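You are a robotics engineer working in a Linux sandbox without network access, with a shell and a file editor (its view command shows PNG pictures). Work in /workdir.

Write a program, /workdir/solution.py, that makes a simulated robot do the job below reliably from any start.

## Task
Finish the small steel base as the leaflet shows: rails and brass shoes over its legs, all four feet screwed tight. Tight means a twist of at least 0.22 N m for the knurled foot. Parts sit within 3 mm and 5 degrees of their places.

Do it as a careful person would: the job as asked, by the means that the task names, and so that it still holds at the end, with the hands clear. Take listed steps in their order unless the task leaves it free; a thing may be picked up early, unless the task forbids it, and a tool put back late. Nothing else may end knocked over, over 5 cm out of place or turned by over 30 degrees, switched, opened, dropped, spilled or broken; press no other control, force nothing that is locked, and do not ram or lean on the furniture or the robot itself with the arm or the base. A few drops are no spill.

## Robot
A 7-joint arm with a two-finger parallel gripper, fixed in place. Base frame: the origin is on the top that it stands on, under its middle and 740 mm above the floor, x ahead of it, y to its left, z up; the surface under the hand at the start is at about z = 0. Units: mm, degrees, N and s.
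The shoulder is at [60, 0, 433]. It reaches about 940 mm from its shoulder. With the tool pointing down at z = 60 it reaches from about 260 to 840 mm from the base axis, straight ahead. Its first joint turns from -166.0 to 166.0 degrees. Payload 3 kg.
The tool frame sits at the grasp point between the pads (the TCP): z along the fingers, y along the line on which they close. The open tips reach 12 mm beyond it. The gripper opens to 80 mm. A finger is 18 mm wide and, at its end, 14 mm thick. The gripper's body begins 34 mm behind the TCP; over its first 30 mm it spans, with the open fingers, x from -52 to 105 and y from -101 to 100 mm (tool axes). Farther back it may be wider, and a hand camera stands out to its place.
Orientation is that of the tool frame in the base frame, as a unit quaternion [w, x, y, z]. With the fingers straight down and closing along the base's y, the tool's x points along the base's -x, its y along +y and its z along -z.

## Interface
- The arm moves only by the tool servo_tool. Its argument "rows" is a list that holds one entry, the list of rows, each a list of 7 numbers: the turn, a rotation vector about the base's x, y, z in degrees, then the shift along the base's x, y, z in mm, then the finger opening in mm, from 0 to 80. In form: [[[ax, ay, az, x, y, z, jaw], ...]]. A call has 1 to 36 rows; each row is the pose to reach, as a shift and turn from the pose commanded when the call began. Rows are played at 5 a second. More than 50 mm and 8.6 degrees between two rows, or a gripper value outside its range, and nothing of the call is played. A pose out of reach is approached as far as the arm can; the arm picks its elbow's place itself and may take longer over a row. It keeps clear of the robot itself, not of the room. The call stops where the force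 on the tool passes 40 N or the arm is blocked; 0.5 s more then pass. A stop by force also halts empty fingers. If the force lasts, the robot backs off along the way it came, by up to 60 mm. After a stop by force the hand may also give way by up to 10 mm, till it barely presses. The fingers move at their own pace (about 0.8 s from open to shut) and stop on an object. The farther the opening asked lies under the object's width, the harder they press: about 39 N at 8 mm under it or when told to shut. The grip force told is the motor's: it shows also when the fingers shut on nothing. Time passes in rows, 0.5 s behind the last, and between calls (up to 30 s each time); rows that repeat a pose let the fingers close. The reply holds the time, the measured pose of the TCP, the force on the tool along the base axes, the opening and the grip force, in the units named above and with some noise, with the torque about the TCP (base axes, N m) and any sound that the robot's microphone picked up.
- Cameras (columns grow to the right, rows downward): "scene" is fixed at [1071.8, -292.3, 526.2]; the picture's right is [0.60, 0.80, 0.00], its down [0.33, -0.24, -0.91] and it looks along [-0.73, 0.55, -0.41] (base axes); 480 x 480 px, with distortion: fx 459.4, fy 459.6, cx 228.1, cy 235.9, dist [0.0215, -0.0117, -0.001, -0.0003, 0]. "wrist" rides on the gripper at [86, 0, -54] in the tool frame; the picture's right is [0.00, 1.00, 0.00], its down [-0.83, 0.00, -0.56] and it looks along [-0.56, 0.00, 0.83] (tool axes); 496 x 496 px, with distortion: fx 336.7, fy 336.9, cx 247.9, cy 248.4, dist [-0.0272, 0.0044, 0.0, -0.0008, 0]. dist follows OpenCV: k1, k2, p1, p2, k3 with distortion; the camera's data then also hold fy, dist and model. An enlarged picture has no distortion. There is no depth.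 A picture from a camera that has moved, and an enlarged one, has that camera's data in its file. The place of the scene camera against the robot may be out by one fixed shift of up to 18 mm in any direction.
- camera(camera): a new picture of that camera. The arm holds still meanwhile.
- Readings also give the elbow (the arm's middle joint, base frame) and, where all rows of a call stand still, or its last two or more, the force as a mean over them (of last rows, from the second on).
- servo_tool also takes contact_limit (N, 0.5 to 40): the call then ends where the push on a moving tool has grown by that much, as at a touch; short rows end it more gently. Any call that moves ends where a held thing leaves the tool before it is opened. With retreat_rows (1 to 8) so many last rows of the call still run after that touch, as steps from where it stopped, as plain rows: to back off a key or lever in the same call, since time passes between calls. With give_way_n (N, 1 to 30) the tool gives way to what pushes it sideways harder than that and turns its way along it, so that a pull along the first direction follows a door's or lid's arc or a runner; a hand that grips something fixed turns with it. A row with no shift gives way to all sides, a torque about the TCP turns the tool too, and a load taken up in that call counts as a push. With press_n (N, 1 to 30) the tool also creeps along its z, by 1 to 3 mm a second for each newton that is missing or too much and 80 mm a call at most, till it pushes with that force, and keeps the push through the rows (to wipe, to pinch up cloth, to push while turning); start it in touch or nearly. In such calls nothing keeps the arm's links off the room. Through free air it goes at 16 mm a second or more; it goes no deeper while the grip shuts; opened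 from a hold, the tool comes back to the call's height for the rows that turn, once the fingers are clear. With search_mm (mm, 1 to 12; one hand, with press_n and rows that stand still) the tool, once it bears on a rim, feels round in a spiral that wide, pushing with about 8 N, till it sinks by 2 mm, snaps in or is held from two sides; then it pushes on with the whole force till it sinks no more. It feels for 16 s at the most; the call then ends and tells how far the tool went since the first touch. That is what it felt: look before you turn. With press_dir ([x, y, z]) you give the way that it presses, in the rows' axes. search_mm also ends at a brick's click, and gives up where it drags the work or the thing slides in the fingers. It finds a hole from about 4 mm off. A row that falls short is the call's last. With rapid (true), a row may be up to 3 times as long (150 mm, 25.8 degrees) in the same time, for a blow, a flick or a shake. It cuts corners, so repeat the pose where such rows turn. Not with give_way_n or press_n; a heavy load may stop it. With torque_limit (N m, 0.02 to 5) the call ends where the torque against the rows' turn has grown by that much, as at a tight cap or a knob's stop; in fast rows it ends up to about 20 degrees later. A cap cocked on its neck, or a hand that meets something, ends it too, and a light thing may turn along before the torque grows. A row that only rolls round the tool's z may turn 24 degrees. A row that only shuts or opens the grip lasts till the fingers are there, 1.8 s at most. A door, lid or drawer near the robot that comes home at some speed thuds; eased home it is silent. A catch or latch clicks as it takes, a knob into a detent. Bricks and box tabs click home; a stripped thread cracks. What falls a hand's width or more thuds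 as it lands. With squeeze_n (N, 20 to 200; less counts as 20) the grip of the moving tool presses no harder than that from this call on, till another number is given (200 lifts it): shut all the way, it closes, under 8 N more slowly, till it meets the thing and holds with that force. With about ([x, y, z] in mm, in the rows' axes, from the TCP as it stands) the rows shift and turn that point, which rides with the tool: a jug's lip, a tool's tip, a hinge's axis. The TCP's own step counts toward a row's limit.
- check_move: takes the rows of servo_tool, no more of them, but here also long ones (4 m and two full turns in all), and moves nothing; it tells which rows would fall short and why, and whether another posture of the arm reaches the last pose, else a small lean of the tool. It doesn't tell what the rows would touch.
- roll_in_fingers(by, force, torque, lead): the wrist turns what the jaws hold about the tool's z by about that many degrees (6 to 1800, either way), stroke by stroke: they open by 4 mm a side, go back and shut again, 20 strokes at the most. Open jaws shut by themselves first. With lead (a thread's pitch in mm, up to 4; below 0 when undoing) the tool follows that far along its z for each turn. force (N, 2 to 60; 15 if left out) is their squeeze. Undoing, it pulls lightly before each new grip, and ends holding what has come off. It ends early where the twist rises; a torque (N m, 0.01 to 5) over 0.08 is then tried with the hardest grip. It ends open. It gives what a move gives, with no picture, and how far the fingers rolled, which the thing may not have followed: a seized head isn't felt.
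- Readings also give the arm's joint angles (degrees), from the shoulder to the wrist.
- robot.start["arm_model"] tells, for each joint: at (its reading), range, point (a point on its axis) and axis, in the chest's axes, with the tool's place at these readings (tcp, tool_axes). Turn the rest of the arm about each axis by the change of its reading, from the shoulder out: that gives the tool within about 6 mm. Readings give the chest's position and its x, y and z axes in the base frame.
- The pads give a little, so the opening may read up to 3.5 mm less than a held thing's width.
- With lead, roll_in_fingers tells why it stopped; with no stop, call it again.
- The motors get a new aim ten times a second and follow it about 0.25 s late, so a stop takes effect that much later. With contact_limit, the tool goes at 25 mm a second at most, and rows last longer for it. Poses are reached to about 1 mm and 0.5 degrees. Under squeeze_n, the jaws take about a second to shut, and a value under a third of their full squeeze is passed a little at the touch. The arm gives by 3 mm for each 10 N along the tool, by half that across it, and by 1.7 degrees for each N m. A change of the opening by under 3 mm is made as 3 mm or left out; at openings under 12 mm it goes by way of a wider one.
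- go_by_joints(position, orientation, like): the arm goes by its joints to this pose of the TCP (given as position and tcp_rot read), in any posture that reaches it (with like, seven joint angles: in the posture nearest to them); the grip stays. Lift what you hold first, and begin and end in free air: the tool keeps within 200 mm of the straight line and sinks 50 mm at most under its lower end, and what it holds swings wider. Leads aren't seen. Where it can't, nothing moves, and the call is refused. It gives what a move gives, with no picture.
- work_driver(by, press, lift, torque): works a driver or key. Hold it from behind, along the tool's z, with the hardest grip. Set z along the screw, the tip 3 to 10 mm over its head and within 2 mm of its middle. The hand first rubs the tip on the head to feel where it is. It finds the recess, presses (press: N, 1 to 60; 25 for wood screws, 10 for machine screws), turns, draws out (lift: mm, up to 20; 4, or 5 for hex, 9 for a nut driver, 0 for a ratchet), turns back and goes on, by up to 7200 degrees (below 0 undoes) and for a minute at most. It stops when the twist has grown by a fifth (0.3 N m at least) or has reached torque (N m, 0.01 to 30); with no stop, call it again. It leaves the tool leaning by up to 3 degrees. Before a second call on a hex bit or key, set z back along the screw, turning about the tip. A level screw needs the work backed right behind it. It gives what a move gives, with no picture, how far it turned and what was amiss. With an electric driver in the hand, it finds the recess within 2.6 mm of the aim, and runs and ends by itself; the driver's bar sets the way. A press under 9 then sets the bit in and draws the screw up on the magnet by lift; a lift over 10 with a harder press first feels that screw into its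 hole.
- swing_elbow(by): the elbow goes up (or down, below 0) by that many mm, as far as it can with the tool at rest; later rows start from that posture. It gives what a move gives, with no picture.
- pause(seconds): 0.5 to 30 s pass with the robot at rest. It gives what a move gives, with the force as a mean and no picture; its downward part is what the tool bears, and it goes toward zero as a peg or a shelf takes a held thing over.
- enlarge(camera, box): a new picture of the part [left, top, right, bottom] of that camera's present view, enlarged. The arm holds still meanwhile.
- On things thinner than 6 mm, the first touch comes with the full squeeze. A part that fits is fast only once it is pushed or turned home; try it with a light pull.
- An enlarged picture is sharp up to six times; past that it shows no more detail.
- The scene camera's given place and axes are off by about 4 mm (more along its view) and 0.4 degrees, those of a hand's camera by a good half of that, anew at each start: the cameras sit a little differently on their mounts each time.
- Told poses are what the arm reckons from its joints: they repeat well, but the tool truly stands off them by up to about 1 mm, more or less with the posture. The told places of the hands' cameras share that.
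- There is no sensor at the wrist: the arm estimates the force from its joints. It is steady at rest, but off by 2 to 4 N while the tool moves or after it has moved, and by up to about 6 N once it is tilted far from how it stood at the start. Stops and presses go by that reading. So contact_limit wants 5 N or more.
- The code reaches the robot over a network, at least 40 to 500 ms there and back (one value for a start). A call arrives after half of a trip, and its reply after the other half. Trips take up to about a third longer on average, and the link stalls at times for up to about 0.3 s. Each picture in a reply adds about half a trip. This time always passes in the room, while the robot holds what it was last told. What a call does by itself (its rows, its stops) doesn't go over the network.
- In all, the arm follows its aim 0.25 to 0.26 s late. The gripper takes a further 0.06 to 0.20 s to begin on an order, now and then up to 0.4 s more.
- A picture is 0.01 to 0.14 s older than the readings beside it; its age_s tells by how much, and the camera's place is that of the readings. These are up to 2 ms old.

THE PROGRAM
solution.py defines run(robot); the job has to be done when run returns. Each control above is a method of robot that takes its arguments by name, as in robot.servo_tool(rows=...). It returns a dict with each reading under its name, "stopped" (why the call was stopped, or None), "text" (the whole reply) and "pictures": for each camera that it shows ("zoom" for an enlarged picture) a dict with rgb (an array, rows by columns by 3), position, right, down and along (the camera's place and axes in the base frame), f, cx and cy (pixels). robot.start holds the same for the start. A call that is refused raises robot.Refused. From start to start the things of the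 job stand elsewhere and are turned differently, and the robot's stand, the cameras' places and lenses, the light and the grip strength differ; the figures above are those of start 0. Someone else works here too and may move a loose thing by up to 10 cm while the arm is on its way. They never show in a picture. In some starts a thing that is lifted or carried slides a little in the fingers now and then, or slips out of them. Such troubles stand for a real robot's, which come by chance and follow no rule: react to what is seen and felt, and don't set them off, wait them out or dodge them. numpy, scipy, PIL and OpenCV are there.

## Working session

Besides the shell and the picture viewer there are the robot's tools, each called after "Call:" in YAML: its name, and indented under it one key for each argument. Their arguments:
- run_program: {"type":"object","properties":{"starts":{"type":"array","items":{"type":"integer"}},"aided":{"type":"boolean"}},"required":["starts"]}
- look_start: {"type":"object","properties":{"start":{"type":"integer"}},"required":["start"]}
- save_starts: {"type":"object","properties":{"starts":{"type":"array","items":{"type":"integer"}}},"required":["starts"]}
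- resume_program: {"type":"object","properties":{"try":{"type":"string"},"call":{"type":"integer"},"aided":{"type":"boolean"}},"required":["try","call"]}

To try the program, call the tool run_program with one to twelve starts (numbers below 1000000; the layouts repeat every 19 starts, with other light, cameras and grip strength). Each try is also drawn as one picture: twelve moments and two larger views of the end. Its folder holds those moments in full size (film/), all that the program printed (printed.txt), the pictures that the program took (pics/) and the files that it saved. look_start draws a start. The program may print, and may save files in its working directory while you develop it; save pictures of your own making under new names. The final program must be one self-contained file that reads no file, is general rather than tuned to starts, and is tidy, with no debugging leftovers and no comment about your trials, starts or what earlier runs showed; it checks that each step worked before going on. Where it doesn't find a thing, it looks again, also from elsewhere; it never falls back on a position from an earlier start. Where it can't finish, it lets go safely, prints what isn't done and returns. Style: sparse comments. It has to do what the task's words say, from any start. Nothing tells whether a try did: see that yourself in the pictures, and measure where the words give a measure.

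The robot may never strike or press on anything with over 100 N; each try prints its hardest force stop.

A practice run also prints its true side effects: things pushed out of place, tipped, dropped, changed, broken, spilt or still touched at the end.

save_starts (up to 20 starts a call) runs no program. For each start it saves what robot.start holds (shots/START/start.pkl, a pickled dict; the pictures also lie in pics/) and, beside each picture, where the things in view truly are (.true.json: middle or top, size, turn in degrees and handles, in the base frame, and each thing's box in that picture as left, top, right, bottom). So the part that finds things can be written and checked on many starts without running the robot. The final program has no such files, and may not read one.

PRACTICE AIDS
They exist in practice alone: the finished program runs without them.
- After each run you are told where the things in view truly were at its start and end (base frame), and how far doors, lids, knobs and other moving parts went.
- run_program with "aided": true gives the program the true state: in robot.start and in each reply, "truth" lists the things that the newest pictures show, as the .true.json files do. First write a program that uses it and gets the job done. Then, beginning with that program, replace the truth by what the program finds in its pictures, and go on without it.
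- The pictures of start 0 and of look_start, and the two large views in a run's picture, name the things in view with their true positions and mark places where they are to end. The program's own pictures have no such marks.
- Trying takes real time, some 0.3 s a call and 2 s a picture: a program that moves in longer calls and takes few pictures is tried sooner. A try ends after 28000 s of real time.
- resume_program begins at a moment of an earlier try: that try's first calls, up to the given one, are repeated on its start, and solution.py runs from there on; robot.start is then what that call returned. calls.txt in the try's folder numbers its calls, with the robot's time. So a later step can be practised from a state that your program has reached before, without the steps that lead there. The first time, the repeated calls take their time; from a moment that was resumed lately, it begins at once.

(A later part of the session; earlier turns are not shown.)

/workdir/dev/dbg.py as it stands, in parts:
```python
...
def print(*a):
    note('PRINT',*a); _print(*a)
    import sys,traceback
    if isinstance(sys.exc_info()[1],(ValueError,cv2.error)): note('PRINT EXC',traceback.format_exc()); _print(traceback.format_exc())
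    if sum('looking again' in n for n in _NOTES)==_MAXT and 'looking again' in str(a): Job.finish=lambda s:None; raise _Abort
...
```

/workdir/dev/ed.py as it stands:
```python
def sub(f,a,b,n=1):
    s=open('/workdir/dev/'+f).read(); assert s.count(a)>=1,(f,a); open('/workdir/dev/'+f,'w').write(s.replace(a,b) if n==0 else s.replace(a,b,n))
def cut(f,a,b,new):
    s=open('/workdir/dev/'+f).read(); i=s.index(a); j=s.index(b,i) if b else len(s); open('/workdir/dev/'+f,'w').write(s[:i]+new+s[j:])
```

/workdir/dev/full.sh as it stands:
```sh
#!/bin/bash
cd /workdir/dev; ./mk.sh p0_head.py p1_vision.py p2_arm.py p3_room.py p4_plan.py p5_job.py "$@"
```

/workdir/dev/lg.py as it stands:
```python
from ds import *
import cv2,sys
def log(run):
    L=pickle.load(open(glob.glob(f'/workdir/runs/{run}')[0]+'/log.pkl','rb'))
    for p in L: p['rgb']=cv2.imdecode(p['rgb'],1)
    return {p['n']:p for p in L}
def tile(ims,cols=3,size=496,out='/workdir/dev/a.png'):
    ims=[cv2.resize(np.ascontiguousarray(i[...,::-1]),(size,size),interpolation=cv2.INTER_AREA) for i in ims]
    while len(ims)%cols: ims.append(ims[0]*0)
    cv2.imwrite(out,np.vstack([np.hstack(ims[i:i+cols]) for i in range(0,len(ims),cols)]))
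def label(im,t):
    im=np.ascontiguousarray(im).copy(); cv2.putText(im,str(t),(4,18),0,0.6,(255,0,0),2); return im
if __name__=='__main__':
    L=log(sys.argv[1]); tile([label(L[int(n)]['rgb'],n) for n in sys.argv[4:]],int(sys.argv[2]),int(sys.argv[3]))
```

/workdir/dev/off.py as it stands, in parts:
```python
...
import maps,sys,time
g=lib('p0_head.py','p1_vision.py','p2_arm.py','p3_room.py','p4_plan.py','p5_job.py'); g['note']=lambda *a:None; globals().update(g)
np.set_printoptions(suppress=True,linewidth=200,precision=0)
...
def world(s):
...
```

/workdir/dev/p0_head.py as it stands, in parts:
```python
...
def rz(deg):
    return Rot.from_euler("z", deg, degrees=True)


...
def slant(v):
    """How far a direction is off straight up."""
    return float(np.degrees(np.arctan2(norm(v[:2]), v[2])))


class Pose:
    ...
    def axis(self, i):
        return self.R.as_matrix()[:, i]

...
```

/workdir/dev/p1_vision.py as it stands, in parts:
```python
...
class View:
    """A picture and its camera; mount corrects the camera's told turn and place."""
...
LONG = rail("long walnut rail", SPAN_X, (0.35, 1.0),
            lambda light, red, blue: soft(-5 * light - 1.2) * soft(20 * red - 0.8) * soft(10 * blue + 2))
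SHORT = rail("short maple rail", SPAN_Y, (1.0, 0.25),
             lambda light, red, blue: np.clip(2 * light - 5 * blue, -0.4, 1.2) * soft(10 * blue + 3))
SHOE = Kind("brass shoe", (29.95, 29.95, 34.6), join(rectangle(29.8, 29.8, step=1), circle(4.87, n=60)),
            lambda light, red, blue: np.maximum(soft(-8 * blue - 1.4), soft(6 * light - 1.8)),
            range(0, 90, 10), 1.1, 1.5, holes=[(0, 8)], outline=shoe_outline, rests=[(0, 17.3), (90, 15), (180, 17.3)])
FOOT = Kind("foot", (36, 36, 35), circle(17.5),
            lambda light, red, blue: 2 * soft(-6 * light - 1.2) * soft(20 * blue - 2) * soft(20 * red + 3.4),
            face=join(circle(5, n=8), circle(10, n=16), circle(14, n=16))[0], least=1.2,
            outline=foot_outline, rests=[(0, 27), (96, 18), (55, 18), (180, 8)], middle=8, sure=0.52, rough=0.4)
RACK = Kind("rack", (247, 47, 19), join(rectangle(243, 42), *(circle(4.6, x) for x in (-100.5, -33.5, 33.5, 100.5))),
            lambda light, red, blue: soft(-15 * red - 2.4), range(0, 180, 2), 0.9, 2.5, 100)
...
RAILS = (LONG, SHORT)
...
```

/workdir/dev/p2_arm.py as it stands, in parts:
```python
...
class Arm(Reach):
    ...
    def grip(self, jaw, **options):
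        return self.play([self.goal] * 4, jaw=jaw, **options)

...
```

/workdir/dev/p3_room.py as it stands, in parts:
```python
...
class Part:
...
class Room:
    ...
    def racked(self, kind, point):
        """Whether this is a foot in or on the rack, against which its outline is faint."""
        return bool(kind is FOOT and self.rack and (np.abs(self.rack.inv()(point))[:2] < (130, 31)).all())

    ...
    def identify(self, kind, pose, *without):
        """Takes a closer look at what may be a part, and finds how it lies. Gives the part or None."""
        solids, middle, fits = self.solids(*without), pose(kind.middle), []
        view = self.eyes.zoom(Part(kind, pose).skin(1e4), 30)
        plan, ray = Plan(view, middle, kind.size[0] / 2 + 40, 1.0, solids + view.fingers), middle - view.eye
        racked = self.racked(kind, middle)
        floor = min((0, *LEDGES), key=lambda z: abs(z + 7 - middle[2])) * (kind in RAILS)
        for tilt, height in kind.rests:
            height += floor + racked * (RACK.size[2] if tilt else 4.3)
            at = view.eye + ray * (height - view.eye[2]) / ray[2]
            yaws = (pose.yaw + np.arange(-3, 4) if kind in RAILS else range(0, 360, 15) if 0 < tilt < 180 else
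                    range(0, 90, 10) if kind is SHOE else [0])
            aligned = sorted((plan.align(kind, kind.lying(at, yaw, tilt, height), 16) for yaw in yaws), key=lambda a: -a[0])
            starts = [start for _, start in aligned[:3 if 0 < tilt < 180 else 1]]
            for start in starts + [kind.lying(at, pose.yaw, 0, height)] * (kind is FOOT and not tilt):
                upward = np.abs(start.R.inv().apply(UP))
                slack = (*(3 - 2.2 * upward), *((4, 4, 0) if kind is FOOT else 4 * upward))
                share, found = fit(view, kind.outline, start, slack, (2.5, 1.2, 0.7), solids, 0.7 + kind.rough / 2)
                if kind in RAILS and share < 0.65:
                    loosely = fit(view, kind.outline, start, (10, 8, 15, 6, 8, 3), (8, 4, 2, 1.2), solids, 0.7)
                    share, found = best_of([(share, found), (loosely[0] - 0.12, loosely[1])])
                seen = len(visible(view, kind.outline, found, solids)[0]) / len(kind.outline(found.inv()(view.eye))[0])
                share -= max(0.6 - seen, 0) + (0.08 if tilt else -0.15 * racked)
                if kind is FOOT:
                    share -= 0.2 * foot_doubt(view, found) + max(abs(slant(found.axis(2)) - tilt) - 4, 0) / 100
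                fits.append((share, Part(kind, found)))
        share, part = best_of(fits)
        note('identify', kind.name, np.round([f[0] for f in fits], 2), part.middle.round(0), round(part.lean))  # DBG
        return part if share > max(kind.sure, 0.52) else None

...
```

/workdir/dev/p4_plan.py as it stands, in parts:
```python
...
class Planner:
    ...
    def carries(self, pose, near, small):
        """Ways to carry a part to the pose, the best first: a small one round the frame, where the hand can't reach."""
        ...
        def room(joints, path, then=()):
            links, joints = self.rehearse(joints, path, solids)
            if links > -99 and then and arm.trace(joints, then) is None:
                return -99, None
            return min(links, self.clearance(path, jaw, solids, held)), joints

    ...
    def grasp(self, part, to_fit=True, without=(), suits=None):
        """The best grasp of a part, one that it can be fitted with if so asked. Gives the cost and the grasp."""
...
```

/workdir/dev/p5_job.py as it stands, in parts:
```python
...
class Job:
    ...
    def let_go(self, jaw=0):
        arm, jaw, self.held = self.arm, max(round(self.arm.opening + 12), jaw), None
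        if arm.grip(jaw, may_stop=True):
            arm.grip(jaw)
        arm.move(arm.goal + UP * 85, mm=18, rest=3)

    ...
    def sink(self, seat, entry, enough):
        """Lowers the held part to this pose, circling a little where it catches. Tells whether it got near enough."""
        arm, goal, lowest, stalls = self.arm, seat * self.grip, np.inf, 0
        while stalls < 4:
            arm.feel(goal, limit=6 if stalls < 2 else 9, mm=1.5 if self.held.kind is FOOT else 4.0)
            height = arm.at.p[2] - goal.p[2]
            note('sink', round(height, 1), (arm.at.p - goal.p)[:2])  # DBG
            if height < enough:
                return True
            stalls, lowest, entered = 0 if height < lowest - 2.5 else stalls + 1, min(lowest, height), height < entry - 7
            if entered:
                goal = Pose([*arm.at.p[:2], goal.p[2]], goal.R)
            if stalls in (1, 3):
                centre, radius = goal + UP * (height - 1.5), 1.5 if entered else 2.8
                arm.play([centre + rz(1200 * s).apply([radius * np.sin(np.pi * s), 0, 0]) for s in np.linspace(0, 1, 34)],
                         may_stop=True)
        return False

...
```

```bash
cd /workdir/dev; grep -E "STOPPED stopped.*force|SOUND" ../runs/030_start168/notes.txt | cut -c1-200 | head -5; grep -B6 -A2 -E "STOPPED.*(passed|40|force)" ../runs/030_start168/notes.txt | cut -c1-150 | head -20; echo; grep -E "DROP|PICK|SET|again|identify|locate" ../runs/030_start168/notes.txt | awk '/DROP/{c++} c>=3' | head -14 | cut -c1-170; echo;  grep -E "DROP|PICK|SET|again|identify|locate" ../runs/030_start174/notes.txt | awk '/DROP/{c++} c>=2' | head -24| cut -c1-170
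```

```text
262 t=529 c=58 SOUND [('heard', 'thud')]
321 t=639 c=66 SOUND [('heard', 'thud')]
469 t=985 c=126 SOUND [('heard', 'thud')]
722 t=1332 c=162 STOPPED stopped in row 3: the force on the tool passed its limit at 40 N (the readings are from after the stop); the commanded pose is now the measured one
716 t=1315 c=161 spot shoe's bore 0.91 [0.3 0.4 0. ] None
716 t=1315 c=161 mark foot [0.3 0.4 0. ]
717 t=1315 c=162 grip 0.77 [ 0.43  0.24 -0.28] 0.3
718 t=1319 c=162 over [ 0.05 -0.12 19.75] -0.06
719 t=1322 c=162 sink 4.4 [-0.26 -0.02]
720 t=1323 c=162 sink 4.3 [-0.36 -0.02]
722 t=1332 c=162 STOPPED stopped in row 3: the force on the tool passed its limit at 40 N (the readings are from after the stop); the commanded pose i
722 t=1332 c=162 sink 0.3 [-1.56  0.28]
723 t=1332 c=162 grip 0.79 [ 0.35 -0.07 -0.57] 2.0

468 t=984 c=126 DROP foot [ 157. -138.  215.]
470 t=987 c=126 PRINT the held thing left the tool; looking again
481 t=1003 c=127 locate foot 0.81 [ 0.5  0.2 -0.1] 0.82
482 t=1003 c=128 identify foot [0.98 0.98 0.44 0.51 0.41 0.7  0.69 0.71 0.47] [243.   7.  27.] 1
586 t=1111 c=132 locate foot 0.77 [-0.   0.  -0.2] 0.78
587 t=1111 c=133 identify foot [0.98 0.98 0.47 0.48 0.42 0.7  0.68 0.7  0.47] [243.   7.  26.] 1
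590 t=1115 c=133 locate foot 0.81 [ 0.2 -0.5 -0.1] 0.82
591 t=1115 c=134 identify foot [-0.17 -0.08 -0.25 -0.26 -0.03 -0.11 -0.08 -0.2  -0.06] [  633. -1003.    18.] 94
592 t=1115 c=135 identify foot [ 0.04 -0.18  0.12 -0.06  0.07 -0.22 -0.1  -0.03  0.07] [ 692. -948.   18.] 94
593 t=1115 c=135 identify foot [ 0.02 -0.07  0.13  0.02  0.08 -0.07 -0.05 -0.09  0.04] [ 692. -948.   18.] 96
594 t=1115 c=136 identify foot [ 0.08 -0.05  0.13  0.18 -0.01  0.07  0.02  0.01  0.1 ] [ 945. -694.   18.] 98
597 t=1123 c=137 locate foot 0.81 [-0.4  1.  -0.1] 0.82
598 t=1123 c=137 identify foot [0.98 0.98 0.5  0.47 0.42 0.69 0.7  0.7  0.48] [243.   8.  27.] 1
603 t=1129 c=138 locate foot 0.8 [-0.  -0.9  0.1] 0.81

293 t=728 c=171 DROP brass shoe [ 104. -153.  195.]
295 t=732 c=171 PRINT the held thing left the tool; looking again
306 t=750 c=173 identify brass shoe [0.94 0.79 0.8  0.51 0.57] [410. 220.  17.] 0
307 t=750 c=174 identify foot [0.98 0.98 0.2  0.22 0.48 0.69 0.68 0.7  0.47] [720. 203.  27.] 2
313 t=765 c=175 PICK brass shoe [251. 157.  17.] 0 grip [ 0.  0. -8.] tilt 7 jaw 44 lifts 2
318 t=772 c=175 locate brass shoe 0.91 [-0.7  1.2 -0.4] 0.92
332 t=804 c=188 PICK brass shoe [410. 220.  17.] 0 grip [-1.  2.  5.] tilt 23 jaw 51 lifts 2
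337 t=824 c=188 locate brass shoe 0.5 [-0.8 -3.6  2.2] 0.24
338 t=824 c=189 identify brass shoe [0.61 0.58 0.58 0.54 0.1 ] [410. 215.  17.] 0
338 t=824 c=189 PRINT the brass shoe isn't where it was; looking again
348 t=845 c=191 identify brass shoe [0.91 0.81 0.8  0.5  0.57] [410. 220.  17.] 0
349 t=845 c=191 identify foot [0.98 0.98 0.39 0.37 0.35 0.67 0.67 0.66 0.48] [549. 108.  27.] 1
349 t=845 c=203 PICK brass shoe [410. 220.  17.] 0 grip [ 0. -6.  2.] tilt 7 jaw 39 lifts 2
354 t=868 c=203 locate brass shoe 0.32 [-3.9 -8.3 -0. ] 0.21
355 t=868 c=203 identify brass shoe [0.37 0.44 0.45 0.35 0.33] [406. 216.  15.] 90
355 t=868 c=203 PRINT the brass shoe isn't where it was; looking again
365 t=886 c=205 identify brass shoe [0.92 0.8  0.8  0.47 0.57] [410. 219.  17.] 0
365 t=886 c=216 PICK brass shoe [410. 219.  17.] 0 grip [-2.  3.  4.] tilt 31 jaw 51 lifts 2
370 t=909 c=216 locate brass shoe 0.48 [-2.  -1.3  0.7] 0.4
371 t=909 c=216 identify brass shoe [0.61 0.5  0.49 0.61 0.34] [408. 215.  15.] 90
371 t=909 c=216 PRINT the brass shoe isn't where it was; looking again
381 t=930 c=218 identify brass shoe [0.94 0.81 0.81 0.53 0.57] [410. 220.  17.] 0
381 t=930 c=228 PICK brass shoe [410. 220.  17.] 0 grip [ 1. -2.  3.] tilt 14 jaw 50 lifts 2
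386 t=949 c=228 locate brass shoe 0.09 [-0.4 -1.1  1. ] 0.09
```

```bash
cd /workdir/dev; cat > e.py <<'EOF'
from ed import *
sub('p3_room.py','''"""Whether this is a foot in or on the rack, against which its outline is faint."""
        return bool(kind is FOOT and self.rack''','''"""Whether this is a shoe or foot that the rack carries."""
        return bool(kind not in RAILS and self.rack''')
sub('p3_room.py',"height += floor + racked * (RACK.size[2] if tilt else 4.3)","height += floor + racked * (4.3 if kind is FOOT and not tilt else RACK.size[2])")
sub('p3_room.py',"(0.08 if tilt else -0.15 * racked)","(0.08 if tilt else -0.15 * (racked and kind is FOOT))")
sub('p5_job.py',"            stalls, lowest, entered = 0 if height < lowest - 2.5 else stalls + 1, min(lowest, height), height < entry - 7\n","            stalls, lowest = 0 if height < lowest - 2.5 else stalls + 1, min(lowest, height)\n            entered = height < max(entry - 7, 0.75 * entry)\n")
sub('p5_job.py',"                         may_stop=True)\n        return False","                         may_stop=True, contact_limit=18)\n        return False")
EOF
python3 e.py; cat > x0.py <<'EOF'
from off import *
import lg,re
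run='030_start174'; L=lg.log(run); t=[l for l in open(f'/workdir/runs/{run}/notes.txt') if 'calib' in l][0]
mount=np.array([float(x) for x in re.findall(r'-?\d+\.\d*',t.split('[')[1])])
job=world(174%19); room=job.room; room.loose=[]; room.filled={(k,i) for k in (LONG,SHORT) for i in (0,1)}
import off; off.g['note']=print
for n in (306,338,348,355,371):
    v=View(L[n],mount); job.eyes.zoom=lambda *a:v
    p=room.identify(SHOE,Pose([410,220,34.6]))
off.g['note']=lambda *a:None
room.loose=[Part(SHOE,Pose([406,221,53.6],rz(89)))]; p=room.loose[0]
G=job.planner.grasp(p); print(G and (G[0],G[1].grip.p,slant(-(p.pose*G[1].grip).axis(2))))
G=job.planner.grasp(p,False); print(G and (G[0],G[1].grip.p,slant(-(p.pose*G[1].grip).axis(2))))
EOF
python3 x0.py; grep -h "sink" ../runs/029_*/notes.txt | awk '{print $5}' | awk '{h=int($1); c[h]++} END{for(k in c) print k,c[k]}' | sort -n | tr '\n' ';'
```

```text
identify brass shoe [1. 1. 1. 0. 1.] [407. 220.  36.] 0
identify brass shoe [1. 1. 1. 1. 1.] [406. 221.  35.] 0
identify brass shoe [1. 1. 1. 0. 1.] [407. 220.  36.] 0
identify brass shoe [1. 1. 0. 0. 0.] [407. 221.  36.] 0
identify brass shoe [1. 0. 0. 0. 1.] [406. 221.  35.] 0
(np.float64(14.060641392953196), array([ 0.,  0., -8.]), 15.000000000000014)
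(np.float64(13.943913527056406), array([ 0.,  0., -8.]), 15.000000000000014)
-1 2;0 123;1 9;2 14;3 27;4 6;7 3;9 1;11 1;12 1;13 1;15 1;19 1;20 1;22 1;23 2;24 2;28 5;29 13;30 4;41 1;42 5;43 5;56 1;57 1;59 2;
```

```bash
cd /workdir/dev; ./full.sh; mkdir -p bak31; cp p*.py bak31/; grep -c "practice only" ../solution.py
```

```text
0
```

Call:
run_program:
  starts: [176,177,178,179,180,181,182,183,184,185,186,187]
  aided: false

```text
start 176: the program ran to its end; ended at 1446 s after 814 calls; force stops 1, the hardest at 40 N; side effects: none; picture: runs/031_start176/film.png
truly, at the start (base frame, mm): long walnut rail middle [712.0, -109.0, 7.0], turned -85.0 degrees; long walnut rail middle [833.0, 17.0, 7.0], turned 94.0 degrees; short maple rail middle [289.0, -285.0, 7.0], turned 84.0 degrees; brass leg shoe middle [516.0, 56.0, 17.0], turned 116.0 degrees; brass leg shoe middle [583.0, 25.0, 17.0], turned -96.0 degrees; brass leg shoe middle [635.0, 27.0, 17.0], turned 65.0 degrees; brass leg shoe middle [507.0, -32.0, 17.0], turned -33.0 degrees; knurled foot middle [612.0, -38.0, 18.0], turned -85.0 degrees; knurled foot middle [427.0, 119.0, 18.0], turned -69.0 degrees; knurled foot middle [342.0, 121.0, 18.0], turned 122.0 degrees; knurled foot middle [215.0, 41.0, 18.0], turned -43.0 degrees
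truly, at the end (base frame, mm): long walnut rail middle [503.0, -95.0, 87.0], turned 180.0 degrees; long walnut rail middle [501.0, -255.0, 87.0], turned 179.0 degrees; short maple rail middle [627.0, -176.0, 101.0], turned 89.0 degrees; short maple rail middle [377.0, -174.0, 101.0], turned -91.0 degrees; brass leg shoe middle [378.0, -94.0, 125.0], turned 89.0 degrees; brass leg shoe middle [377.0, -254.0, 125.0], turned -2.0 degrees; brass leg shoe middle [628.0, -95.0, 125.0], turned 89.0 degrees; brass leg shoe middle [627.0, -255.0, 125.0], turned -91.0 degrees; knurled foot middle [378.0, -94.0, 146.0], turned 123.0 degrees; knurled foot middle [627.0, -256.0, 146.0], turned 121.0 degrees; knurled foot middle [628.0, -96.0, 146.0], turned -38.0 degrees; knurled foot middle [377.0, -254.0, 146.0], turned -25.0 degrees; small steel base middle [502.0, -175.0, 70.0], turned 180.0 degrees
the fingers met something on the way to the long walnut rail; looking again
The base is finished.

start 177: the program ran to its end; ended at 1888 s after 1003 calls; force stops 0; side effects: none; picture: runs/031_start177/film.png
truly, at the start (base frame, mm): long walnut rail middle [721.0, 275.0, 7.0], turned -45.0 degrees; long walnut rail middle [800.0, 362.0, 7.0], turned 135.0 degrees; short maple rail middle [487.0, -80.0, 7.0], turned -45.0 degrees; short maple rail middle [389.0, -139.0, 7.0], turned -42.0 degrees; brass leg shoe middle [465.0, 362.0, 17.0], turned 33.0 degrees; brass leg shoe middle [592.0, 317.0, 17.0], turned -73.0 degrees; brass leg shoe middle [448.0, 259.0, 17.0], turned 146.0 degrees; brass leg shoe middle [241.0, 171.0, 17.0], turned -71.0 degrees; knurled foot middle [557.0, 221.0, 18.0], turned 152.0 degrees; knurled foot middle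 [464.0, 183.0, 18.0], turned -8.0 degrees; knurled foot middle [221.0, 2.0, 18.0], turned 155.0 degrees; knurled foot middle [303.0, 96.0, 18.0], turned -52.0 degrees; small steel base middle [619.0, 88.0, 70.0], turned -135.0 degrees
truly, at the end (base frame, mm): long walnut rail middle [567.0, 157.0, 87.0], turned -135.0 degrees; long walnut rail middle [680.0, 44.0, 87.0], turned -135.0 degrees; short maple rail middle [712.0, 188.0, 101.0], turned -46.0 degrees; short maple rail middle [534.0, 13.0, 101.0], turned -46.0 degrees; brass leg shoe middle [768.0, 131.0, 125.0], turned 43.0 degrees; brass leg shoe middle [478.0, 70.0, 125.0], turned 44.0 degrees; brass leg shoe middle [656.0, 245.0, 125.0], turned 134.0 degrees; brass leg shoe middle [590.0, -44.0, 125.0], turned 134.0 degrees; knurled foot middle [590.0, -44.0, 146.0], turned 172.0 degrees; knurled foot middle [656.0, 245.0, 146.0], turned -56.0 degrees; knurled foot middle [478.0, 70.0, 146.0], turned -103.0 degrees; knurled foot middle [768.0, 132.0, 146.0], turned -109.0 degrees; small steel base middle [623.0, 101.0, 70.0], turned -135.0 degrees
the foot isn't where it was; looking again
the arm was stopped: stopped in row 9: the held thing left the tool; looking again
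the arm was stopped: stopped in row 8: the held thing left the tool; looking again
the fingers missed the foot; looking again
the foot wasn't seen in its leg; looking again
no free way for the hand was found; looking again
The base is finished.

start 178: the program ran to its end; ended at 1671 s after 856 calls; force stops 0; side effects: none; picture: runs/031_start178/film.png
truly, at the start (base frame, mm): long walnut rail middle [676.0, 324.0, 7.0], turned -51.0 degrees; long walnut rail middle [722.0, 499.0, 7.0], turned 133.0 degrees; short maple rail middle [468.0, -58.0, 7.0], turned -41.0 degrees; short maple rail middle [319.0, -65.0, 7.0], turned -57.0 degrees; brass leg shoe middle [490.0, 298.0, 17.0], turned 124.0 degrees; brass leg shoe middle [443.0, 250.0, 17.0], turned 155.0 degrees; brass leg shoe middle [407.0, 296.0, 17.0], turned -86.0 degrees; brass leg shoe middle [277.0, 212.0, 17.0], turned -136.0 degrees; knurled foot middle [439.0, 369.0, 18.0], turned 30.0 degrees; knurled foot middle [231.0, 119.0, 18.0], turned 110.0 degrees; knurled foot middle [334.0, 370.0, 18.0], turned -18.0 degrees; knurled foot middle [351.0, 76.0, 18.0], turned -132.0 degrees; small steel base middle [548.0, 159.0, 70.0], turned -135.0 degrees
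truly, at the end (base frame, mm): long walnut rail middle [493.0, 215.0, 87.0], turned -135.0 degrees; long walnut rail middle [606.0, 101.0, 87.0], turned -135.0 degrees; short maple rail middle [638.0, 247.0, 101.0], turned -45.0 degrees; short maple rail middle [461.0, 71.0, 101.0], turned -45.0 degrees; brass leg shoe middle [404.0, 127.0, 125.0], turned 134.0 degrees; brass leg shoe middle [581.0, 303.0, 125.0], turned 134.0 degrees; brass leg shoe middle [517.0, 14.0, 125.0], turned -137.0 degrees; brass leg shoe middle [694.0, 190.0, 125.0], turned 134.0 degrees; knurled foot middle [581.0, 304.0, 146.0], turned -112.0 degrees; knurled foot middle [694.0, 190.0, 146.0], turned -4.0 degrees; knurled foot middle [404.0, 127.0, 146.0], turned -154.0 degrees; knurled foot middle [517.0, 14.0, 146.0], turned 141.0 degrees; small steel base middle [549.0, 159.0, 70.0], turned -135.0 degrees
the long walnut rail isn't where it was; looking again
The base is finished.

start 179: the program ran to its end; ended at 1508 s after 872 calls; force stops 0; side effects: none; picture: runs/031_start179/film.png
truly, at the start (base frame, mm): long walnut rail middle [619.0, 317.0, 7.0], turned -45.0 degrees; long walnut rail middle [741.0, 341.0, 7.0], turned -50.0 degrees; short maple rail middle [407.0, -63.0, 7.0], turned -40.0 degrees; short maple rail middle [342.0, -149.0, 7.0], turned -30.0 degrees; brass leg shoe middle [492.0, 330.0, 17.0], turned -74.0 degrees; brass leg shoe middle [500.0, 249.0, 17.0], turned -161.0 degrees; brass leg shoe middle [459.0, 212.0, 17.0], turned -128.0 degrees; brass leg shoe middle [553.0, 286.0, 17.0], turned -12.0 degrees; knurled foot middle [414.0, 168.0, 18.0], turned -116.0 degrees; knurled foot middle [405.0, 261.0,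 18.0], turned -179.0 degrees; knurled foot middle [273.0, 86.0, 21.0], turned -68.0 degrees; knurled foot middle [292.0, 197.0, 18.0], turned -59.0 degrees; small steel base middle [548.0, 88.0, 70.0], turned -135.0 degrees
truly, at the end (base frame, mm): long walnut rail middle [490.0, 144.0, 87.0], turned 45.0 degrees; long walnut rail middle [604.0, 31.0, 87.0], turned 45.0 degrees; short maple rail middle [635.0, 176.0, 101.0], turned 135.0 degrees; short maple rail middle [459.0, -1.0, 101.0], turned -45.0 degrees; brass leg shoe middle [516.0, -58.0, 125.0], turned -136.0 degrees; brass leg shoe middle [578.0, 232.0, 125.0], turned 134.0 degrees; brass leg shoe middle [402.0, 55.0, 125.0], turned -136.0 degrees; brass leg shoe middle [692.0, 119.0, 125.0], turned -46.0 degrees; knurled foot middle [402.0, 55.0, 146.0], turned 48.0 degrees; knurled foot middle [692.0, 119.0, 146.0], turned 58.0 degrees; knurled foot middle [516.0, -58.0, 146.0], turned -169.0 degrees; knurled foot middle [579.0, 232.0, 146.0], turned -175.0 degrees; small steel base middle [547.0, 87.0, 70.0], turned -135.0 degrees
the brass shoe isn't where it was; looking again
The base is finished.

start 180: the program ran to its end; ended at 1468 s after 863 calls; force stops 0; side effects: none; picture: runs/031_start180/film.png
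truly, at the start (base frame, mm): long walnut rail middle [195.0, 350.0, 7.0], turned 89.0 degrees; long walnut rail middle [79.0, 331.0, 7.0], turned 97.0 degrees; short maple rail middle [622.0, 445.0, 7.0], turned 90.0 degrees; short maple rail middle [731.0, 373.0, 7.0], turned 103.0 degrees; brass leg shoe middle [318.0, 111.0, 17.0], turned -18.0 degrees; brass leg shoe middle [392.0, 226.0, 17.0], turned -126.0 degrees; brass leg shoe middle [481.0, 69.0, 17.0], turned 6.0 degrees; brass leg shoe middle [315.0, 217.0, 17.0], turned 79.0 degrees; knurled foot middle [692.0, 89.0, 18.0], turned -157.0 degrees; knurled foot middle [582.0, 133.0, 18.0], turned 96.0 degrees; knurled foot middle [415.0, 163.0, 18.0], turned 90.0 degrees; knurled foot middle [717.0, 210.0, 22.0], turned 0.0 degrees; leaflet middle [87.0, 621.0, 133.0], turned 1.0 degrees; small steel base middle [400.0, 375.0, 70.0], turned 0.0 degrees
truly, at the end (base frame, mm): long walnut rail middle [400.0, 457.0, 87.0], turned -1.0 degrees; long walnut rail middle [399.0, 298.0, 87.0], turned 0.0 degrees; short maple rail middle [524.0, 377.0, 101.0], turned 89.0 degrees; short maple rail middle [274.0, 379.0, 101.0], turned -91.0 degrees; brass leg shoe middle [525.0, 456.0, 125.0], turned -2.0 degrees; brass leg shoe middle [275.0, 459.0, 125.0], turned -92.0 degrees; brass leg shoe middle [273.0, 299.0, 125.0], turned 89.0 degrees; brass leg shoe middle [523.0, 296.0, 125.0], turned 178.0 degrees; knurled foot middle [275.0, 459.0, 146.0], turned 156.0 degrees; knurled foot middle [273.0, 299.0, 146.0], turned 48.0 degrees; knurled foot middle [525.0, 456.0, 146.0], turned 20.0 degrees; knurled foot middle [523.0, 296.0, 146.0], turned -51.0 degrees; small steel base middle [399.0, 378.0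, 70.0], turned -1.0 degrees
the brass shoe isn't where it was; looking again
The base is finished.

start 181: the program ran to its end; ended at 1504 s after 798 calls; force stops 0; side effects: none; picture: runs/031_start181/film.png
truly, at the start (base frame, mm): long walnut rail middle [635.0, 356.0, 7.0], turned 140.0 degrees; long walnut rail middle [739.0, 430.0, 7.0], turned -34.0 degrees; short maple rail middle [413.0, -3.0, 7.0], turned -41.0 degrees; short maple rail middle [370.0, -78.0, 7.0], turned -49.0 degrees; brass leg shoe middle [446.0, 303.0, 17.0], turned -140.0 degrees; brass leg shoe middle [395.0, 355.0, 17.0], turned 23.0 degrees; brass leg shoe middle [336.0, 392.0, 17.0], turned 161.0 degrees; brass leg shoe middle [202.0, 143.0, 17.0], turned -63.0 degrees; knurled foot middle [266.0, 167.0, 18.0], turned -79.0 degrees; knurled foot middle [469.0, 386.0, 18.0], turned -34.0 degrees; knurled foot middle [255.0, 100.0, 22.0], turned -135.0 degrees; knurled foot middle [418.0, 232.0, 18.0], turned 0.0 degrees; small steel base middle [548.0, 159.0, 70.0], turned -135.0 degrees
truly, at the end (base frame, mm): long walnut rail middle [491.0, 217.0, 87.0], turned 45.0 degrees; long walnut rail middle [603.0, 103.0, 87.0], turned 45.0 degrees; short maple rail middle [636.0, 249.0, 101.0], turned 135.0 degrees; short maple rail middle [459.0, 72.0, 101.0], turned -45.0 degrees; brass leg shoe middle [693.0, 191.0, 125.0], turned -46.0 degrees; brass leg shoe middle [402.0, 129.0, 125.0], turned 44.0 degrees; brass leg shoe middle [580.0, 305.0, 125.0], turned 133.0 degrees; brass leg shoe middle [515.0, 15.0, 125.0], turned -137.0 degrees; knurled foot middle [693.0, 192.0, 146.0], turned -119.0 degrees; knurled foot middle [580.0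, 305.0, 146.0], turned 163.0 degrees; knurled foot middle [515.0, 15.0, 146.0], turned 105.0 degrees; knurled foot middle [402.0, 129.0, 146.0], turned -142.0 degrees; small steel base middle [547.0, 160.0, 70.0], turned -135.0 degrees
The base is finished.

start 182: the program ran to its end; ended at 1538 s after 824 calls; force stops 0; side effects: none; picture: runs/031_start182/film.png
truly, at the start (base frame, mm): long walnut rail middle [182.0, 271.0, 7.0], turned 86.0 degrees; long walnut rail middle [40.0, 341.0, 7.0], turned -70.0 degrees; short maple rail middle [601.0, 377.0, 7.0], turned -96.0 degrees; short maple rail middle [720.0, 413.0, 7.0], turned 77.0 degrees; brass leg shoe middle [433.0, 234.0, 17.0], turned 6.0 degrees; brass leg shoe middle [366.0, 209.0, 17.0], turned -159.0 degrees; brass leg shoe middle [682.0, 101.0, 17.0], turned 160.0 degrees; brass leg shoe middle [487.0, 93.0, 17.0], turned 20.0 degrees; knurled foot middle [447.0, 167.0, 18.0], turned 72.0 degrees; knurled foot middle [581.0, 210.0, 22.0], turned 0.0 degrees; knurled foot middle [552.0, 79.0, 18.0], turned -5.0 degrees; knurled foot middle [717.0, 210.0, 22.0], turned 0.0 degrees; small steel base middle [400.0, 375.0, 70.0], turned 0.0 degrees; leaflet middle [115.0, 625.0, 133.0], turned -1.0 degrees
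truly, at the end (base frame, mm): long walnut rail middle [400.0, 458.0, 87.0], turned 0.0 degrees; long walnut rail middle [400.0, 298.0, 87.0], turned -180.0 degrees; short maple rail middle [275.0, 378.0, 101.0], turned -90.0 degrees; short maple rail middle [525.0, 378.0, 101.0], turned 90.0 degrees; brass leg shoe middle [275.0, 297.0, 125.0], turned 89.0 degrees; brass leg shoe middle [525.0, 298.0, 125.0], turned 178.0 degrees; brass leg shoe middle [525.0, 457.0, 125.0], turned 179.0 degrees; brass leg shoe middle [275.0, 457.0, 125.0], turned 88.0 degrees; knurled foot middle [275.0, 457.0, 146.0], turned -30.0 degrees; knurled foot middle [525.0, 297.0, 146.0], turned -139.0 degrees; knurled foot middle [275.0, 297.0, 146.0], turned -66.0 degrees; knurled foot middle [525.0, 457.0, 146.0], turned -56.0 degrees; small steel base middle [400.0, 377.0, 70.0], turned 0.0 degrees
The base is finished.

start 183: the program ran to its end; ended at 1374 s after 806 calls; force stops 0; side effects: none; picture: runs/031_start183/film.png
truly, at the start (base frame, mm): long walnut rail middle [625.0, 368.0, 7.0], turned -43.0 degrees; long walnut rail middle [713.0, 448.0, 7.0], turned 115.0 degrees; short maple rail middle [456.0, -43.0, 7.0], turned -52.0 degrees; brass leg shoe middle [486.0, 302.0, 17.0], turned 95.0 degrees; brass leg shoe middle [293.0, 297.0, 17.0], turned 16.0 degrees; brass leg shoe middle [261.0, 208.0, 17.0], turned 174.0 degrees; brass leg shoe middle [217.0, 257.0, 17.0], turned -145.0 degrees; knurled foot middle [513.0, 371.0, 18.0], turned -17.0 degrees; knurled foot middle [255.0, 100.0, 22.0], turned -135.0 degrees; knurled foot middle [414.0, 322.0, 18.0], turned 26.0 degrees; small steel base middle [548.0, 159.0, 70.0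], turned -135.0 degrees
truly, at the end (base frame, mm): long walnut rail middle [490.0, 216.0, 87.0], turned 45.0 degrees; long walnut rail middle [603.0, 102.0, 87.0], turned -135.0 degrees; short maple rail middle [636.0, 246.0, 101.0], turned 135.0 degrees; short maple rail middle [458.0, 70.0, 101.0], turned -45.0 degrees; brass leg shoe middle [401.0, 128.0, 125.0], turned 44.0 degrees; brass leg shoe middle [579.0, 304.0, 125.0], turned -47.0 degrees; brass leg shoe middle [692.0, 190.0, 125.0], turned 43.0 degrees; brass leg shoe middle [514.0, 14.0, 125.0], turned 43.0 degrees; knurled foot middle [514.0, 14.0, 146.0], turned 21.0 degrees; knurled foot middle [579.0, 304.0, 146.0], turned -62.0 degrees; knurled foot middle [692.0, 190.0, 146.0], turned 111.0 degrees; knurled foot middle [402.0, 128.0, 146.0], turned -138.0 degrees; small steel base middle [547.0, 159.0, 70.0], turned -135.0 degrees; leaflet middle [931.0, 192.0, 133.0], turned -134.0 degrees
The base is finished.

start 184: the program ran to its end; ended at 1656 s after 868 calls; force stops 0; side effects: none; picture: runs/031_start184/film.png
truly, at the start (base frame, mm): long walnut rail middle [725.0, -145.0, 7.0], turned -74.0 degrees; long walnut rail middle [872.0, -36.0, 7.0], turned 102.0 degrees; short maple rail middle [290.0, -262.0, 7.0], turned -87.0 degrees; short maple rail middle [209.0, -273.0, 7.0], turned -96.0 degrees; brass leg shoe middle [385.0, 75.0, 17.0], turned -114.0 degrees; brass leg shoe middle [621.0, 39.0, 17.0], turned -117.0 degrees; brass leg shoe middle [533.0, 39.0, 17.0], turned 100.0 degrees; brass leg shoe middle [472.0, -15.0, 17.0], turned 41.0 degrees; knurled foot middle [470.0, 60.0, 18.0], turned 32.0 degrees; knurled foot middle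 [350.0, 142.0, 18.0], turned -11.0 degrees; knurled foot middle [189.0, 79.0, 18.0], turned -4.0 degrees; small steel base middle [500.0, -175.0, 70.0], turned 180.0 degrees
truly, at the end (base frame, mm): long walnut rail middle [503.0, -97.0, 87.0], turned 0.0 degrees; long walnut rail middle [500.0, -256.0, 87.0], turned -1.0 degrees; short maple rail middle [627.0, -179.0, 101.0], turned -90.0 degrees; short maple rail middle [377.0, -176.0, 101.0], turned -91.0 degrees; brass leg shoe middle [377.0, -95.0, 125.0], turned 179.0 degrees; brass leg shoe middle [628.0, -98.0, 125.0], turned 179.0 degrees; brass leg shoe middle [626.0, -258.0, 125.0], turned 178.0 degrees; brass leg shoe middle [376.0, -256.0, 125.0], turned 89.0 degrees; knurled foot middle [378.0, -96.0, 146.0], turned -124.0 degrees; knurled foot middle [626.0, -258.0, 146.0], turned 166.0 degrees; knurled foot middle [376.0, -256.0, 146.0], turned -138.0 degrees; knurled foot middle [628.0, -98.0, 146.0], turned -134.0 degrees; small steel base middle [502.0, -177.0, 70.0], turned 179.0 degrees
the arm was stopped: stopped in row 4: the held thing left the tool; looking again
The base is finished.

start 185: the program ran to its end; ended at 1479 s after 827 calls; force stops 0; side effects: none; picture: runs/031_start185/film.png
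truly, at the start (base frame, mm): long walnut rail middle [671.0, 343.0, 7.0], turned -46.0 degrees; long walnut rail middle [708.0, 449.0, 7.0], turned -48.0 degrees; short maple rail middle [429.0, -23.0, 7.0], turned -46.0 degrees; short maple rail middle [367.0, -68.0, 7.0], turned -46.0 degrees; brass leg shoe middle [471.0, 310.0, 17.0], turned -83.0 degrees; brass leg shoe middle [253.0, 246.0, 17.0], turned 157.0 degrees; brass leg shoe middle [421.0, 255.0, 17.0], turned -43.0 degrees; brass leg shoe middle [165.0, 119.0, 17.0], turned -27.0 degrees; knurled foot middle [325.0, 284.0, 18.0], turned 131.0 degrees; knurled foot middle [423.0, 377.0, 18.0], turned -85.0 degrees; knurled foot middle [210.0, 182.0, 18.0], turned -84.0 degrees; knurled foot middle [352.0, 196.0, 22.0], turned 174.0 degrees
truly, at the end (base frame, mm): long walnut rail middle [493.0, 217.0, 87.0], turned -135.0 degrees; long walnut rail middle [604.0, 102.0, 87.0], turned -135.0 degrees; short maple rail middle [637.0, 248.0, 101.0], turned -45.0 degrees; short maple rail middle [460.0, 72.0, 101.0], turned -45.0 degrees; brass leg shoe middle [516.0, 15.0, 125.0], turned -137.0 degrees; brass leg shoe middle [404.0, 128.0, 125.0], turned 133.0 degrees; brass leg shoe middle [582.0, 304.0, 125.0], turned 44.0 degrees; brass leg shoe middle [694.0, 190.0, 125.0], turned 133.0 degrees; knurled foot middle [404.0, 128.0, 146.0], turned -16.0 degrees; knurled foot middle [582.0, 304.0, 146.0], turned 131.0 degrees; knurled foot middle [694.0, 190.0, 146.0], turned -25.0 degrees; knurled foot middle [516.0, 15.0, 146.0], turned 110.0 degrees; small steel base middle [549.0, 159.0, 70.0], turned -135.0 degrees
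The base is finished.

start 186: the program ran to its end; ended at 1560 s after 813 calls; force stops 0; side effects: none; picture: runs/031_start186/film.png
truly, at the start (base frame, mm): long walnut rail middle [212.0, 350.0, 7.0], turned 91.0 degrees; long walnut rail middle [31.0, 290.0, 7.0], turned -42.0 degrees; short maple rail middle [615.0, 379.0, 7.0], turned 93.0 degrees; short maple rail middle [714.0, 369.0, 7.0], turned 102.0 degrees; brass leg shoe middle [453.0, 200.0, 17.0], turned 9.0 degrees; brass leg shoe middle [322.0, 208.0, 17.0], turned 74.0 degrees; brass leg shoe middle [346.0, 97.0, 17.0], turned -173.0 degrees; brass leg shoe middle [268.0, 97.0, 17.0], turned -74.0 degrees; knurled foot middle [513.0, 210.0, 22.0], turned 0.0 degrees; knurled foot middle [392.0, 207.0, 18.0], turned -59.0 degrees; knurled foot middle [632.0, 38.0, 18.0], turned -115.0 degrees; knurled foot middle [496.0, 41.0, 18.0], turned -53.0 degrees; small steel base middle [400.0, 375.0, 70.0], turned 0.0 degrees; leaflet middle [121.0, 624.0, 133.0], turned 1.0 degrees
truly, at the end (base frame, mm): long walnut rail middle [401.0, 457.0, 87.0], turned 0.0 degrees; long walnut rail middle [400.0, 297.0, 87.0], turned 180.0 degrees; short maple rail middle [276.0, 378.0, 101.0], turned 90.0 degrees; short maple rail middle [526.0, 378.0, 101.0], turned 90.0 degrees; brass leg shoe middle [276.0, 298.0, 125.0], turned 89.0 degrees; brass leg shoe middle [526.0, 298.0, 125.0], turned 89.0 degrees; brass leg shoe middle [276.0, 457.0, 125.0], turned -91.0 degrees; brass leg shoe middle [526.0, 457.0, 125.0], turned -2.0 degrees; knurled foot middle [526.0, 297.0, 146.0], turned -118.0 degrees; knurled foot middle [526.0, 457.0, 146.0], turned 176.0 degrees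; knurled foot middle [276.0, 457.0, 146.0], turned -175.0 degrees; knurled foot middle [276.0, 297.0, 146.0], turned -109.0 degrees; small steel base middle [401.0, 377.0, 70.0], turned 0.0 degrees
The base is finished.

start 187: the program ran to its end; ended at 1516 s after 824 calls; force stops 0; side effects: none; picture: runs/031_start187/film.png
truly, at the start (base frame, mm): long walnut rail middle [477.0, -531.0, 7.0], turned -137.0 degrees; long walnut rail middle [638.0, -582.0, 7.0], turned 11.0 degrees; short maple rail middle [75.0, -352.0, 7.0], turned -139.0 degrees; short maple rail middle [28.0, -238.0, 7.0], turned -151.0 degrees; brass leg shoe middle [460.0, -343.0, 17.0], turned -92.0 degrees; brass leg shoe middle [530.0, -330.0, 17.0], turned 142.0 degrees; brass leg shoe middle [449.0, -227.0, 17.0], turned -130.0 degrees; brass leg shoe middle [411.0, -294.0, 17.0], turned -25.0 degrees; knurled foot middle [242.0, 7.0, 18.0], turned -100.0 degrees; knurled foot middle [310.0, -110.0, 18.0], turned 143.0 degrees; knurled foot middle [352.0, -95.0, 18.0], turned 133.0 degrees; knurled foot middle [330.0, -10.0, 18.0], turned -146.0 degrees
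truly, at the end (base frame, mm): long walnut rail middle [247.0, -464.0, 87.0], turned 135.0 degrees; long walnut rail middle [361.0, -352.0, 87.0], turned -45.0 degrees; short maple rail middle [390.0, -498.0, 101.0], turned -135.0 degrees; short maple rail middle [215.0, -320.0, 101.0], turned -136.0 degrees; brass leg shoe middle [448.0, -441.0, 125.0], turned -136.0 degrees; brass leg shoe middle [159.0, -375.0, 125.0], turned -136.0 degrees; brass leg shoe middle [334.0, -553.0, 125.0], turned -137.0 degrees; brass leg shoe middle [273.0, -263.0, 125.0], turned -136.0 degrees; knurled foot middle [448.0, -441.0, 146.0], turned -88.0 degrees; knurled foot middle [273.0, -263.0, 146.0], turned 51.0 degrees; knurled foot middle [334.0, -553.0, 146.0], turned -36.0 degrees; knurled foot middle [159.0, -375.0, 146.0], turned 19.0 degrees; small steel base middle [303.0, -408.0, 70.0], turned 135.0 degrees
the arm was stopped: stopped in row 5: the held thing left the tool; looking again
The base is finished.
```

```bash
cd /workdir/dev; cat tq.py | head -30; python3 tq.py 031 | tail -14 | cut -c1-200; grep -B7 -A3 -E "STOPPED.*passed" ../runs/031_start176/notes.txt | cut -c1-150; echo; grep -B22 -A8 "missed the foot" ../runs/031_start177/notes.txt | cut -c1-150
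```

```text
# measured twist at the end of each screwing bout
import sys,glob,re,numpy as np
for d in sorted(glob.glob(f'/workdir/runs/{sys.argv[1]}_start*')):
    out=[];free=[];tw=[];n=0
    for l in open(d+'/notes.txt'):
        if ' stroke ' in l:
            free.append(float(l.split('stroke ')[1].split()[0])); tw+=[float(x) for x in re.findall(r'-?\d+\.\d*',l.split('[')[1].split(']')[0])]; n+=1
        elif re.search(r'c=\d+ foot \d',l) and tw:
            h=re.findall(r'-?\d+\.\d*',l.split('[')[1])[2]
            out.append(f"{n}s last9 {np.mean(tw[-9:])-np.mean(free):.2f} h{h}"); free=[];tw=[];n=0
    print(d[-3:],' | '.join(out))
176 13s last9 0.40 h0.7 | 13s last9 0.33 h0.43 | 13s last9 0.32 h-0. | 15s last9 0.44 h0.14
177 13s last9 0.36 h0.4 | 14s last9 0.34 h0.74 | 13s last9 0.35 h0.31 | 1s last9 0.13 h5.53 | 14s last9 0.32 h-0.42
178 14s last9 0.33 h0.49 | 14s last9 0.35 h0.55 | 14s last9 0.36 h0.35 | 15s last9 0.41 h0.75
179 15s last9 0.28 h1.38 | 16s last9 0.25 h-0.25 | 15s last9 0.28 h0.97 | 16s last9 0.24 h0.76
180 16s last9 0.25 h-0.86 | 15s last9 0.28 h0.96 | 13s last9 0.27 h0.46 | 16s last9 0.25 h0.07
181 14s last9 0.35 h0.04 | 13s last9 0.35 h0.07 | 14s last9 0.36 h-0.03 | 15s last9 0.39 h0.75
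182 16s last9 0.26 h-0.4 | 15s last9 0.21 h0.01 | 15s last9 0.28 h-0.17 | 16s last9 0.23 h-0.
183 13s last9 0.28 h0.41 | 16s last9 0.31 h0.12 | 15s last9 0.29 h0.5 | 15s last9 0.33 h0.55
184 14s last9 0.36 h0.57 | 14s last9 0.37 h-0.05 | 14s last9 0.39 h0.42 | 14s last9 0.31 h0.66
185 15s last9 0.29 h0.34 | 13s last9 0.33 h0.08 | 15s last9 0.32 h1.05 | 15s last9 0.29 h1.1
186 14s last9 0.30 h0.7 | 13s last9 0.36 h0.8 | 16s last9 0.32 h0.06 | 14s last9 0.34 h0.61
187 13s last9 0.33 h0.27 | 13s last9 0.34 h0.24 | 13s last9 0.34 h-0.08 | 14s last9 0.39 h-0.71
93 t=191 c=45 identify foot [0.86 0.86 0.43 0.34 0.02 0.57 0.58 0.57 0.43] [214.  42.  27.] 1
97 t=206 c=46 spot ring 0.99 [ 0.3 -1.3  0. ] None
99 t=208 c=47 spot ring 0.99 [-0.8 -0.4  0. ] None
103 t=215 c=47 spot ring 0.86 [0.1 0.7 0. ] None
103 t=215 c=47 SLOT 0 180 [array([ 0.2, -1.5, -1.3]), array([ 0.3, -0.9, -1.3])]
103 t=215 c=47 PICK long walnut rail [ 710. -110.    6.] 0 grip [-57.   0.   1.] tilt 10 jaw 58 lifts 2
108 t=222 c=47 locate long walnut rail 0.84 [ 1.5 -1.9  0.4] 0.6
109 t=228 c=47 STOPPED stopped in row 23: the force on the tool passed its limit at 40 N (the readings are from after the stop); the commanded pose is
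111 t=231 c=47 PRINT the fingers met something on the way to the long walnut rail; looking again
118 t=243 c=49 spot ring 0.99 [1.9 1.6 0. ] None
119 t=243 c=49 spot ring 0.96 [1.2 0.9 0. ] None

744 t=1424 c=138 locate foot 0.9 [-0.5  1.6 -0.8] 0.92
746 t=1433 c=138 shut 34.3
748 t=1436 c=138 grip 0.72 [-0.38  0.5   3.3 ] 3.2
753 t=1454 c=140 spot shoe's bore 0.77 [2.  2.1 0. ] None
753 t=1454 c=140 mark foot [2.  2.1 0. ]
754 t=1454 c=141 grip 0.75 [ 1.09  0.16 -0.42] 1.6
755 t=1458 c=141 over [-0.07  0.51 19.6 ] 0.06
756 t=1461 c=141 sink 3.6 [ 0.01 -0.11]
757 t=1462 c=141 sink 3.6 [ 0.  -0.1]
759 t=1471 c=141 sink 0.4 [-1.1 -0.9]
760 t=1471 c=141 grip 0.87 [-0.05 -0.2   0.33] 2.8
760 t=1471 c=141 entered 7.2 2.8
766 t=1482 c=141 spot foot's head 0.94 [6.1 5.1 2.2] 1.0
768 t=1484 c=141 spot foot's head 0.33 [-1.2 -1.  -1.5] 1.0
768 t=1484 c=141 spot foot's head 0.12 [5.8 6.9 0.2] 0.65
770 t=1486 c=141 spot foot's head 0.21 [-5.4  3.3  2.2] 1.0
772 t=1489 c=141 spot foot's head 0.35 [-5.9 -0.5  1.9] 1.0
774 t=1491 c=142 spot foot's head 0.29 [-0.4 -1.8 -1.4] 1.0
776 t=1493 c=142 spot foot's head 0.3 [ 0.5 -1.3 -0.9] 1.0
778 t=1496 c=142 spot foot's head 0.79 [ 0.3  0.4 -0.3] 1.0
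778 t=1496 c=142 foot 0 [6.32 5.3  4.48]
787 t=1511 c=142 stroke -0.13 [ 0.02  0.   -0.02 -0.06  0.07] 35.4 [-0.77 -4.38  1.68]
789 t=1518 c=142 PRINT the fingers missed the foot; looking again
797 t=1530 c=143 fit_rails 0.74 [624.29 100.86 140.  ] -135.5
803 t=1541 c=143 spot foot's head 0.43 [ 3.9  0.7 -8.5] 0.06
804 t=1541 c=143 spot foot's head 0.21 [ 2.8 -0.3 -1.4] 0.04
804 t=1541 c=143 spot foot's head 0.1 [20.9 18.8 -3.3] 0.67
804 t=1541 c=143 spot foot's head 0.07 [-2.1 40.7 -0.1] 0.4
806 t=1544 c=143 spot foot's head 0.28 [-5.2  9.7 -0.5] 0.07
807 t=1544 c=143 spot foot's head 0.24 [-5.5  9.1 -2.3] 0.05
807 t=1544 c=143 spot foot's head 0.07 [-9.5 51.5  0.2] 0.43
```

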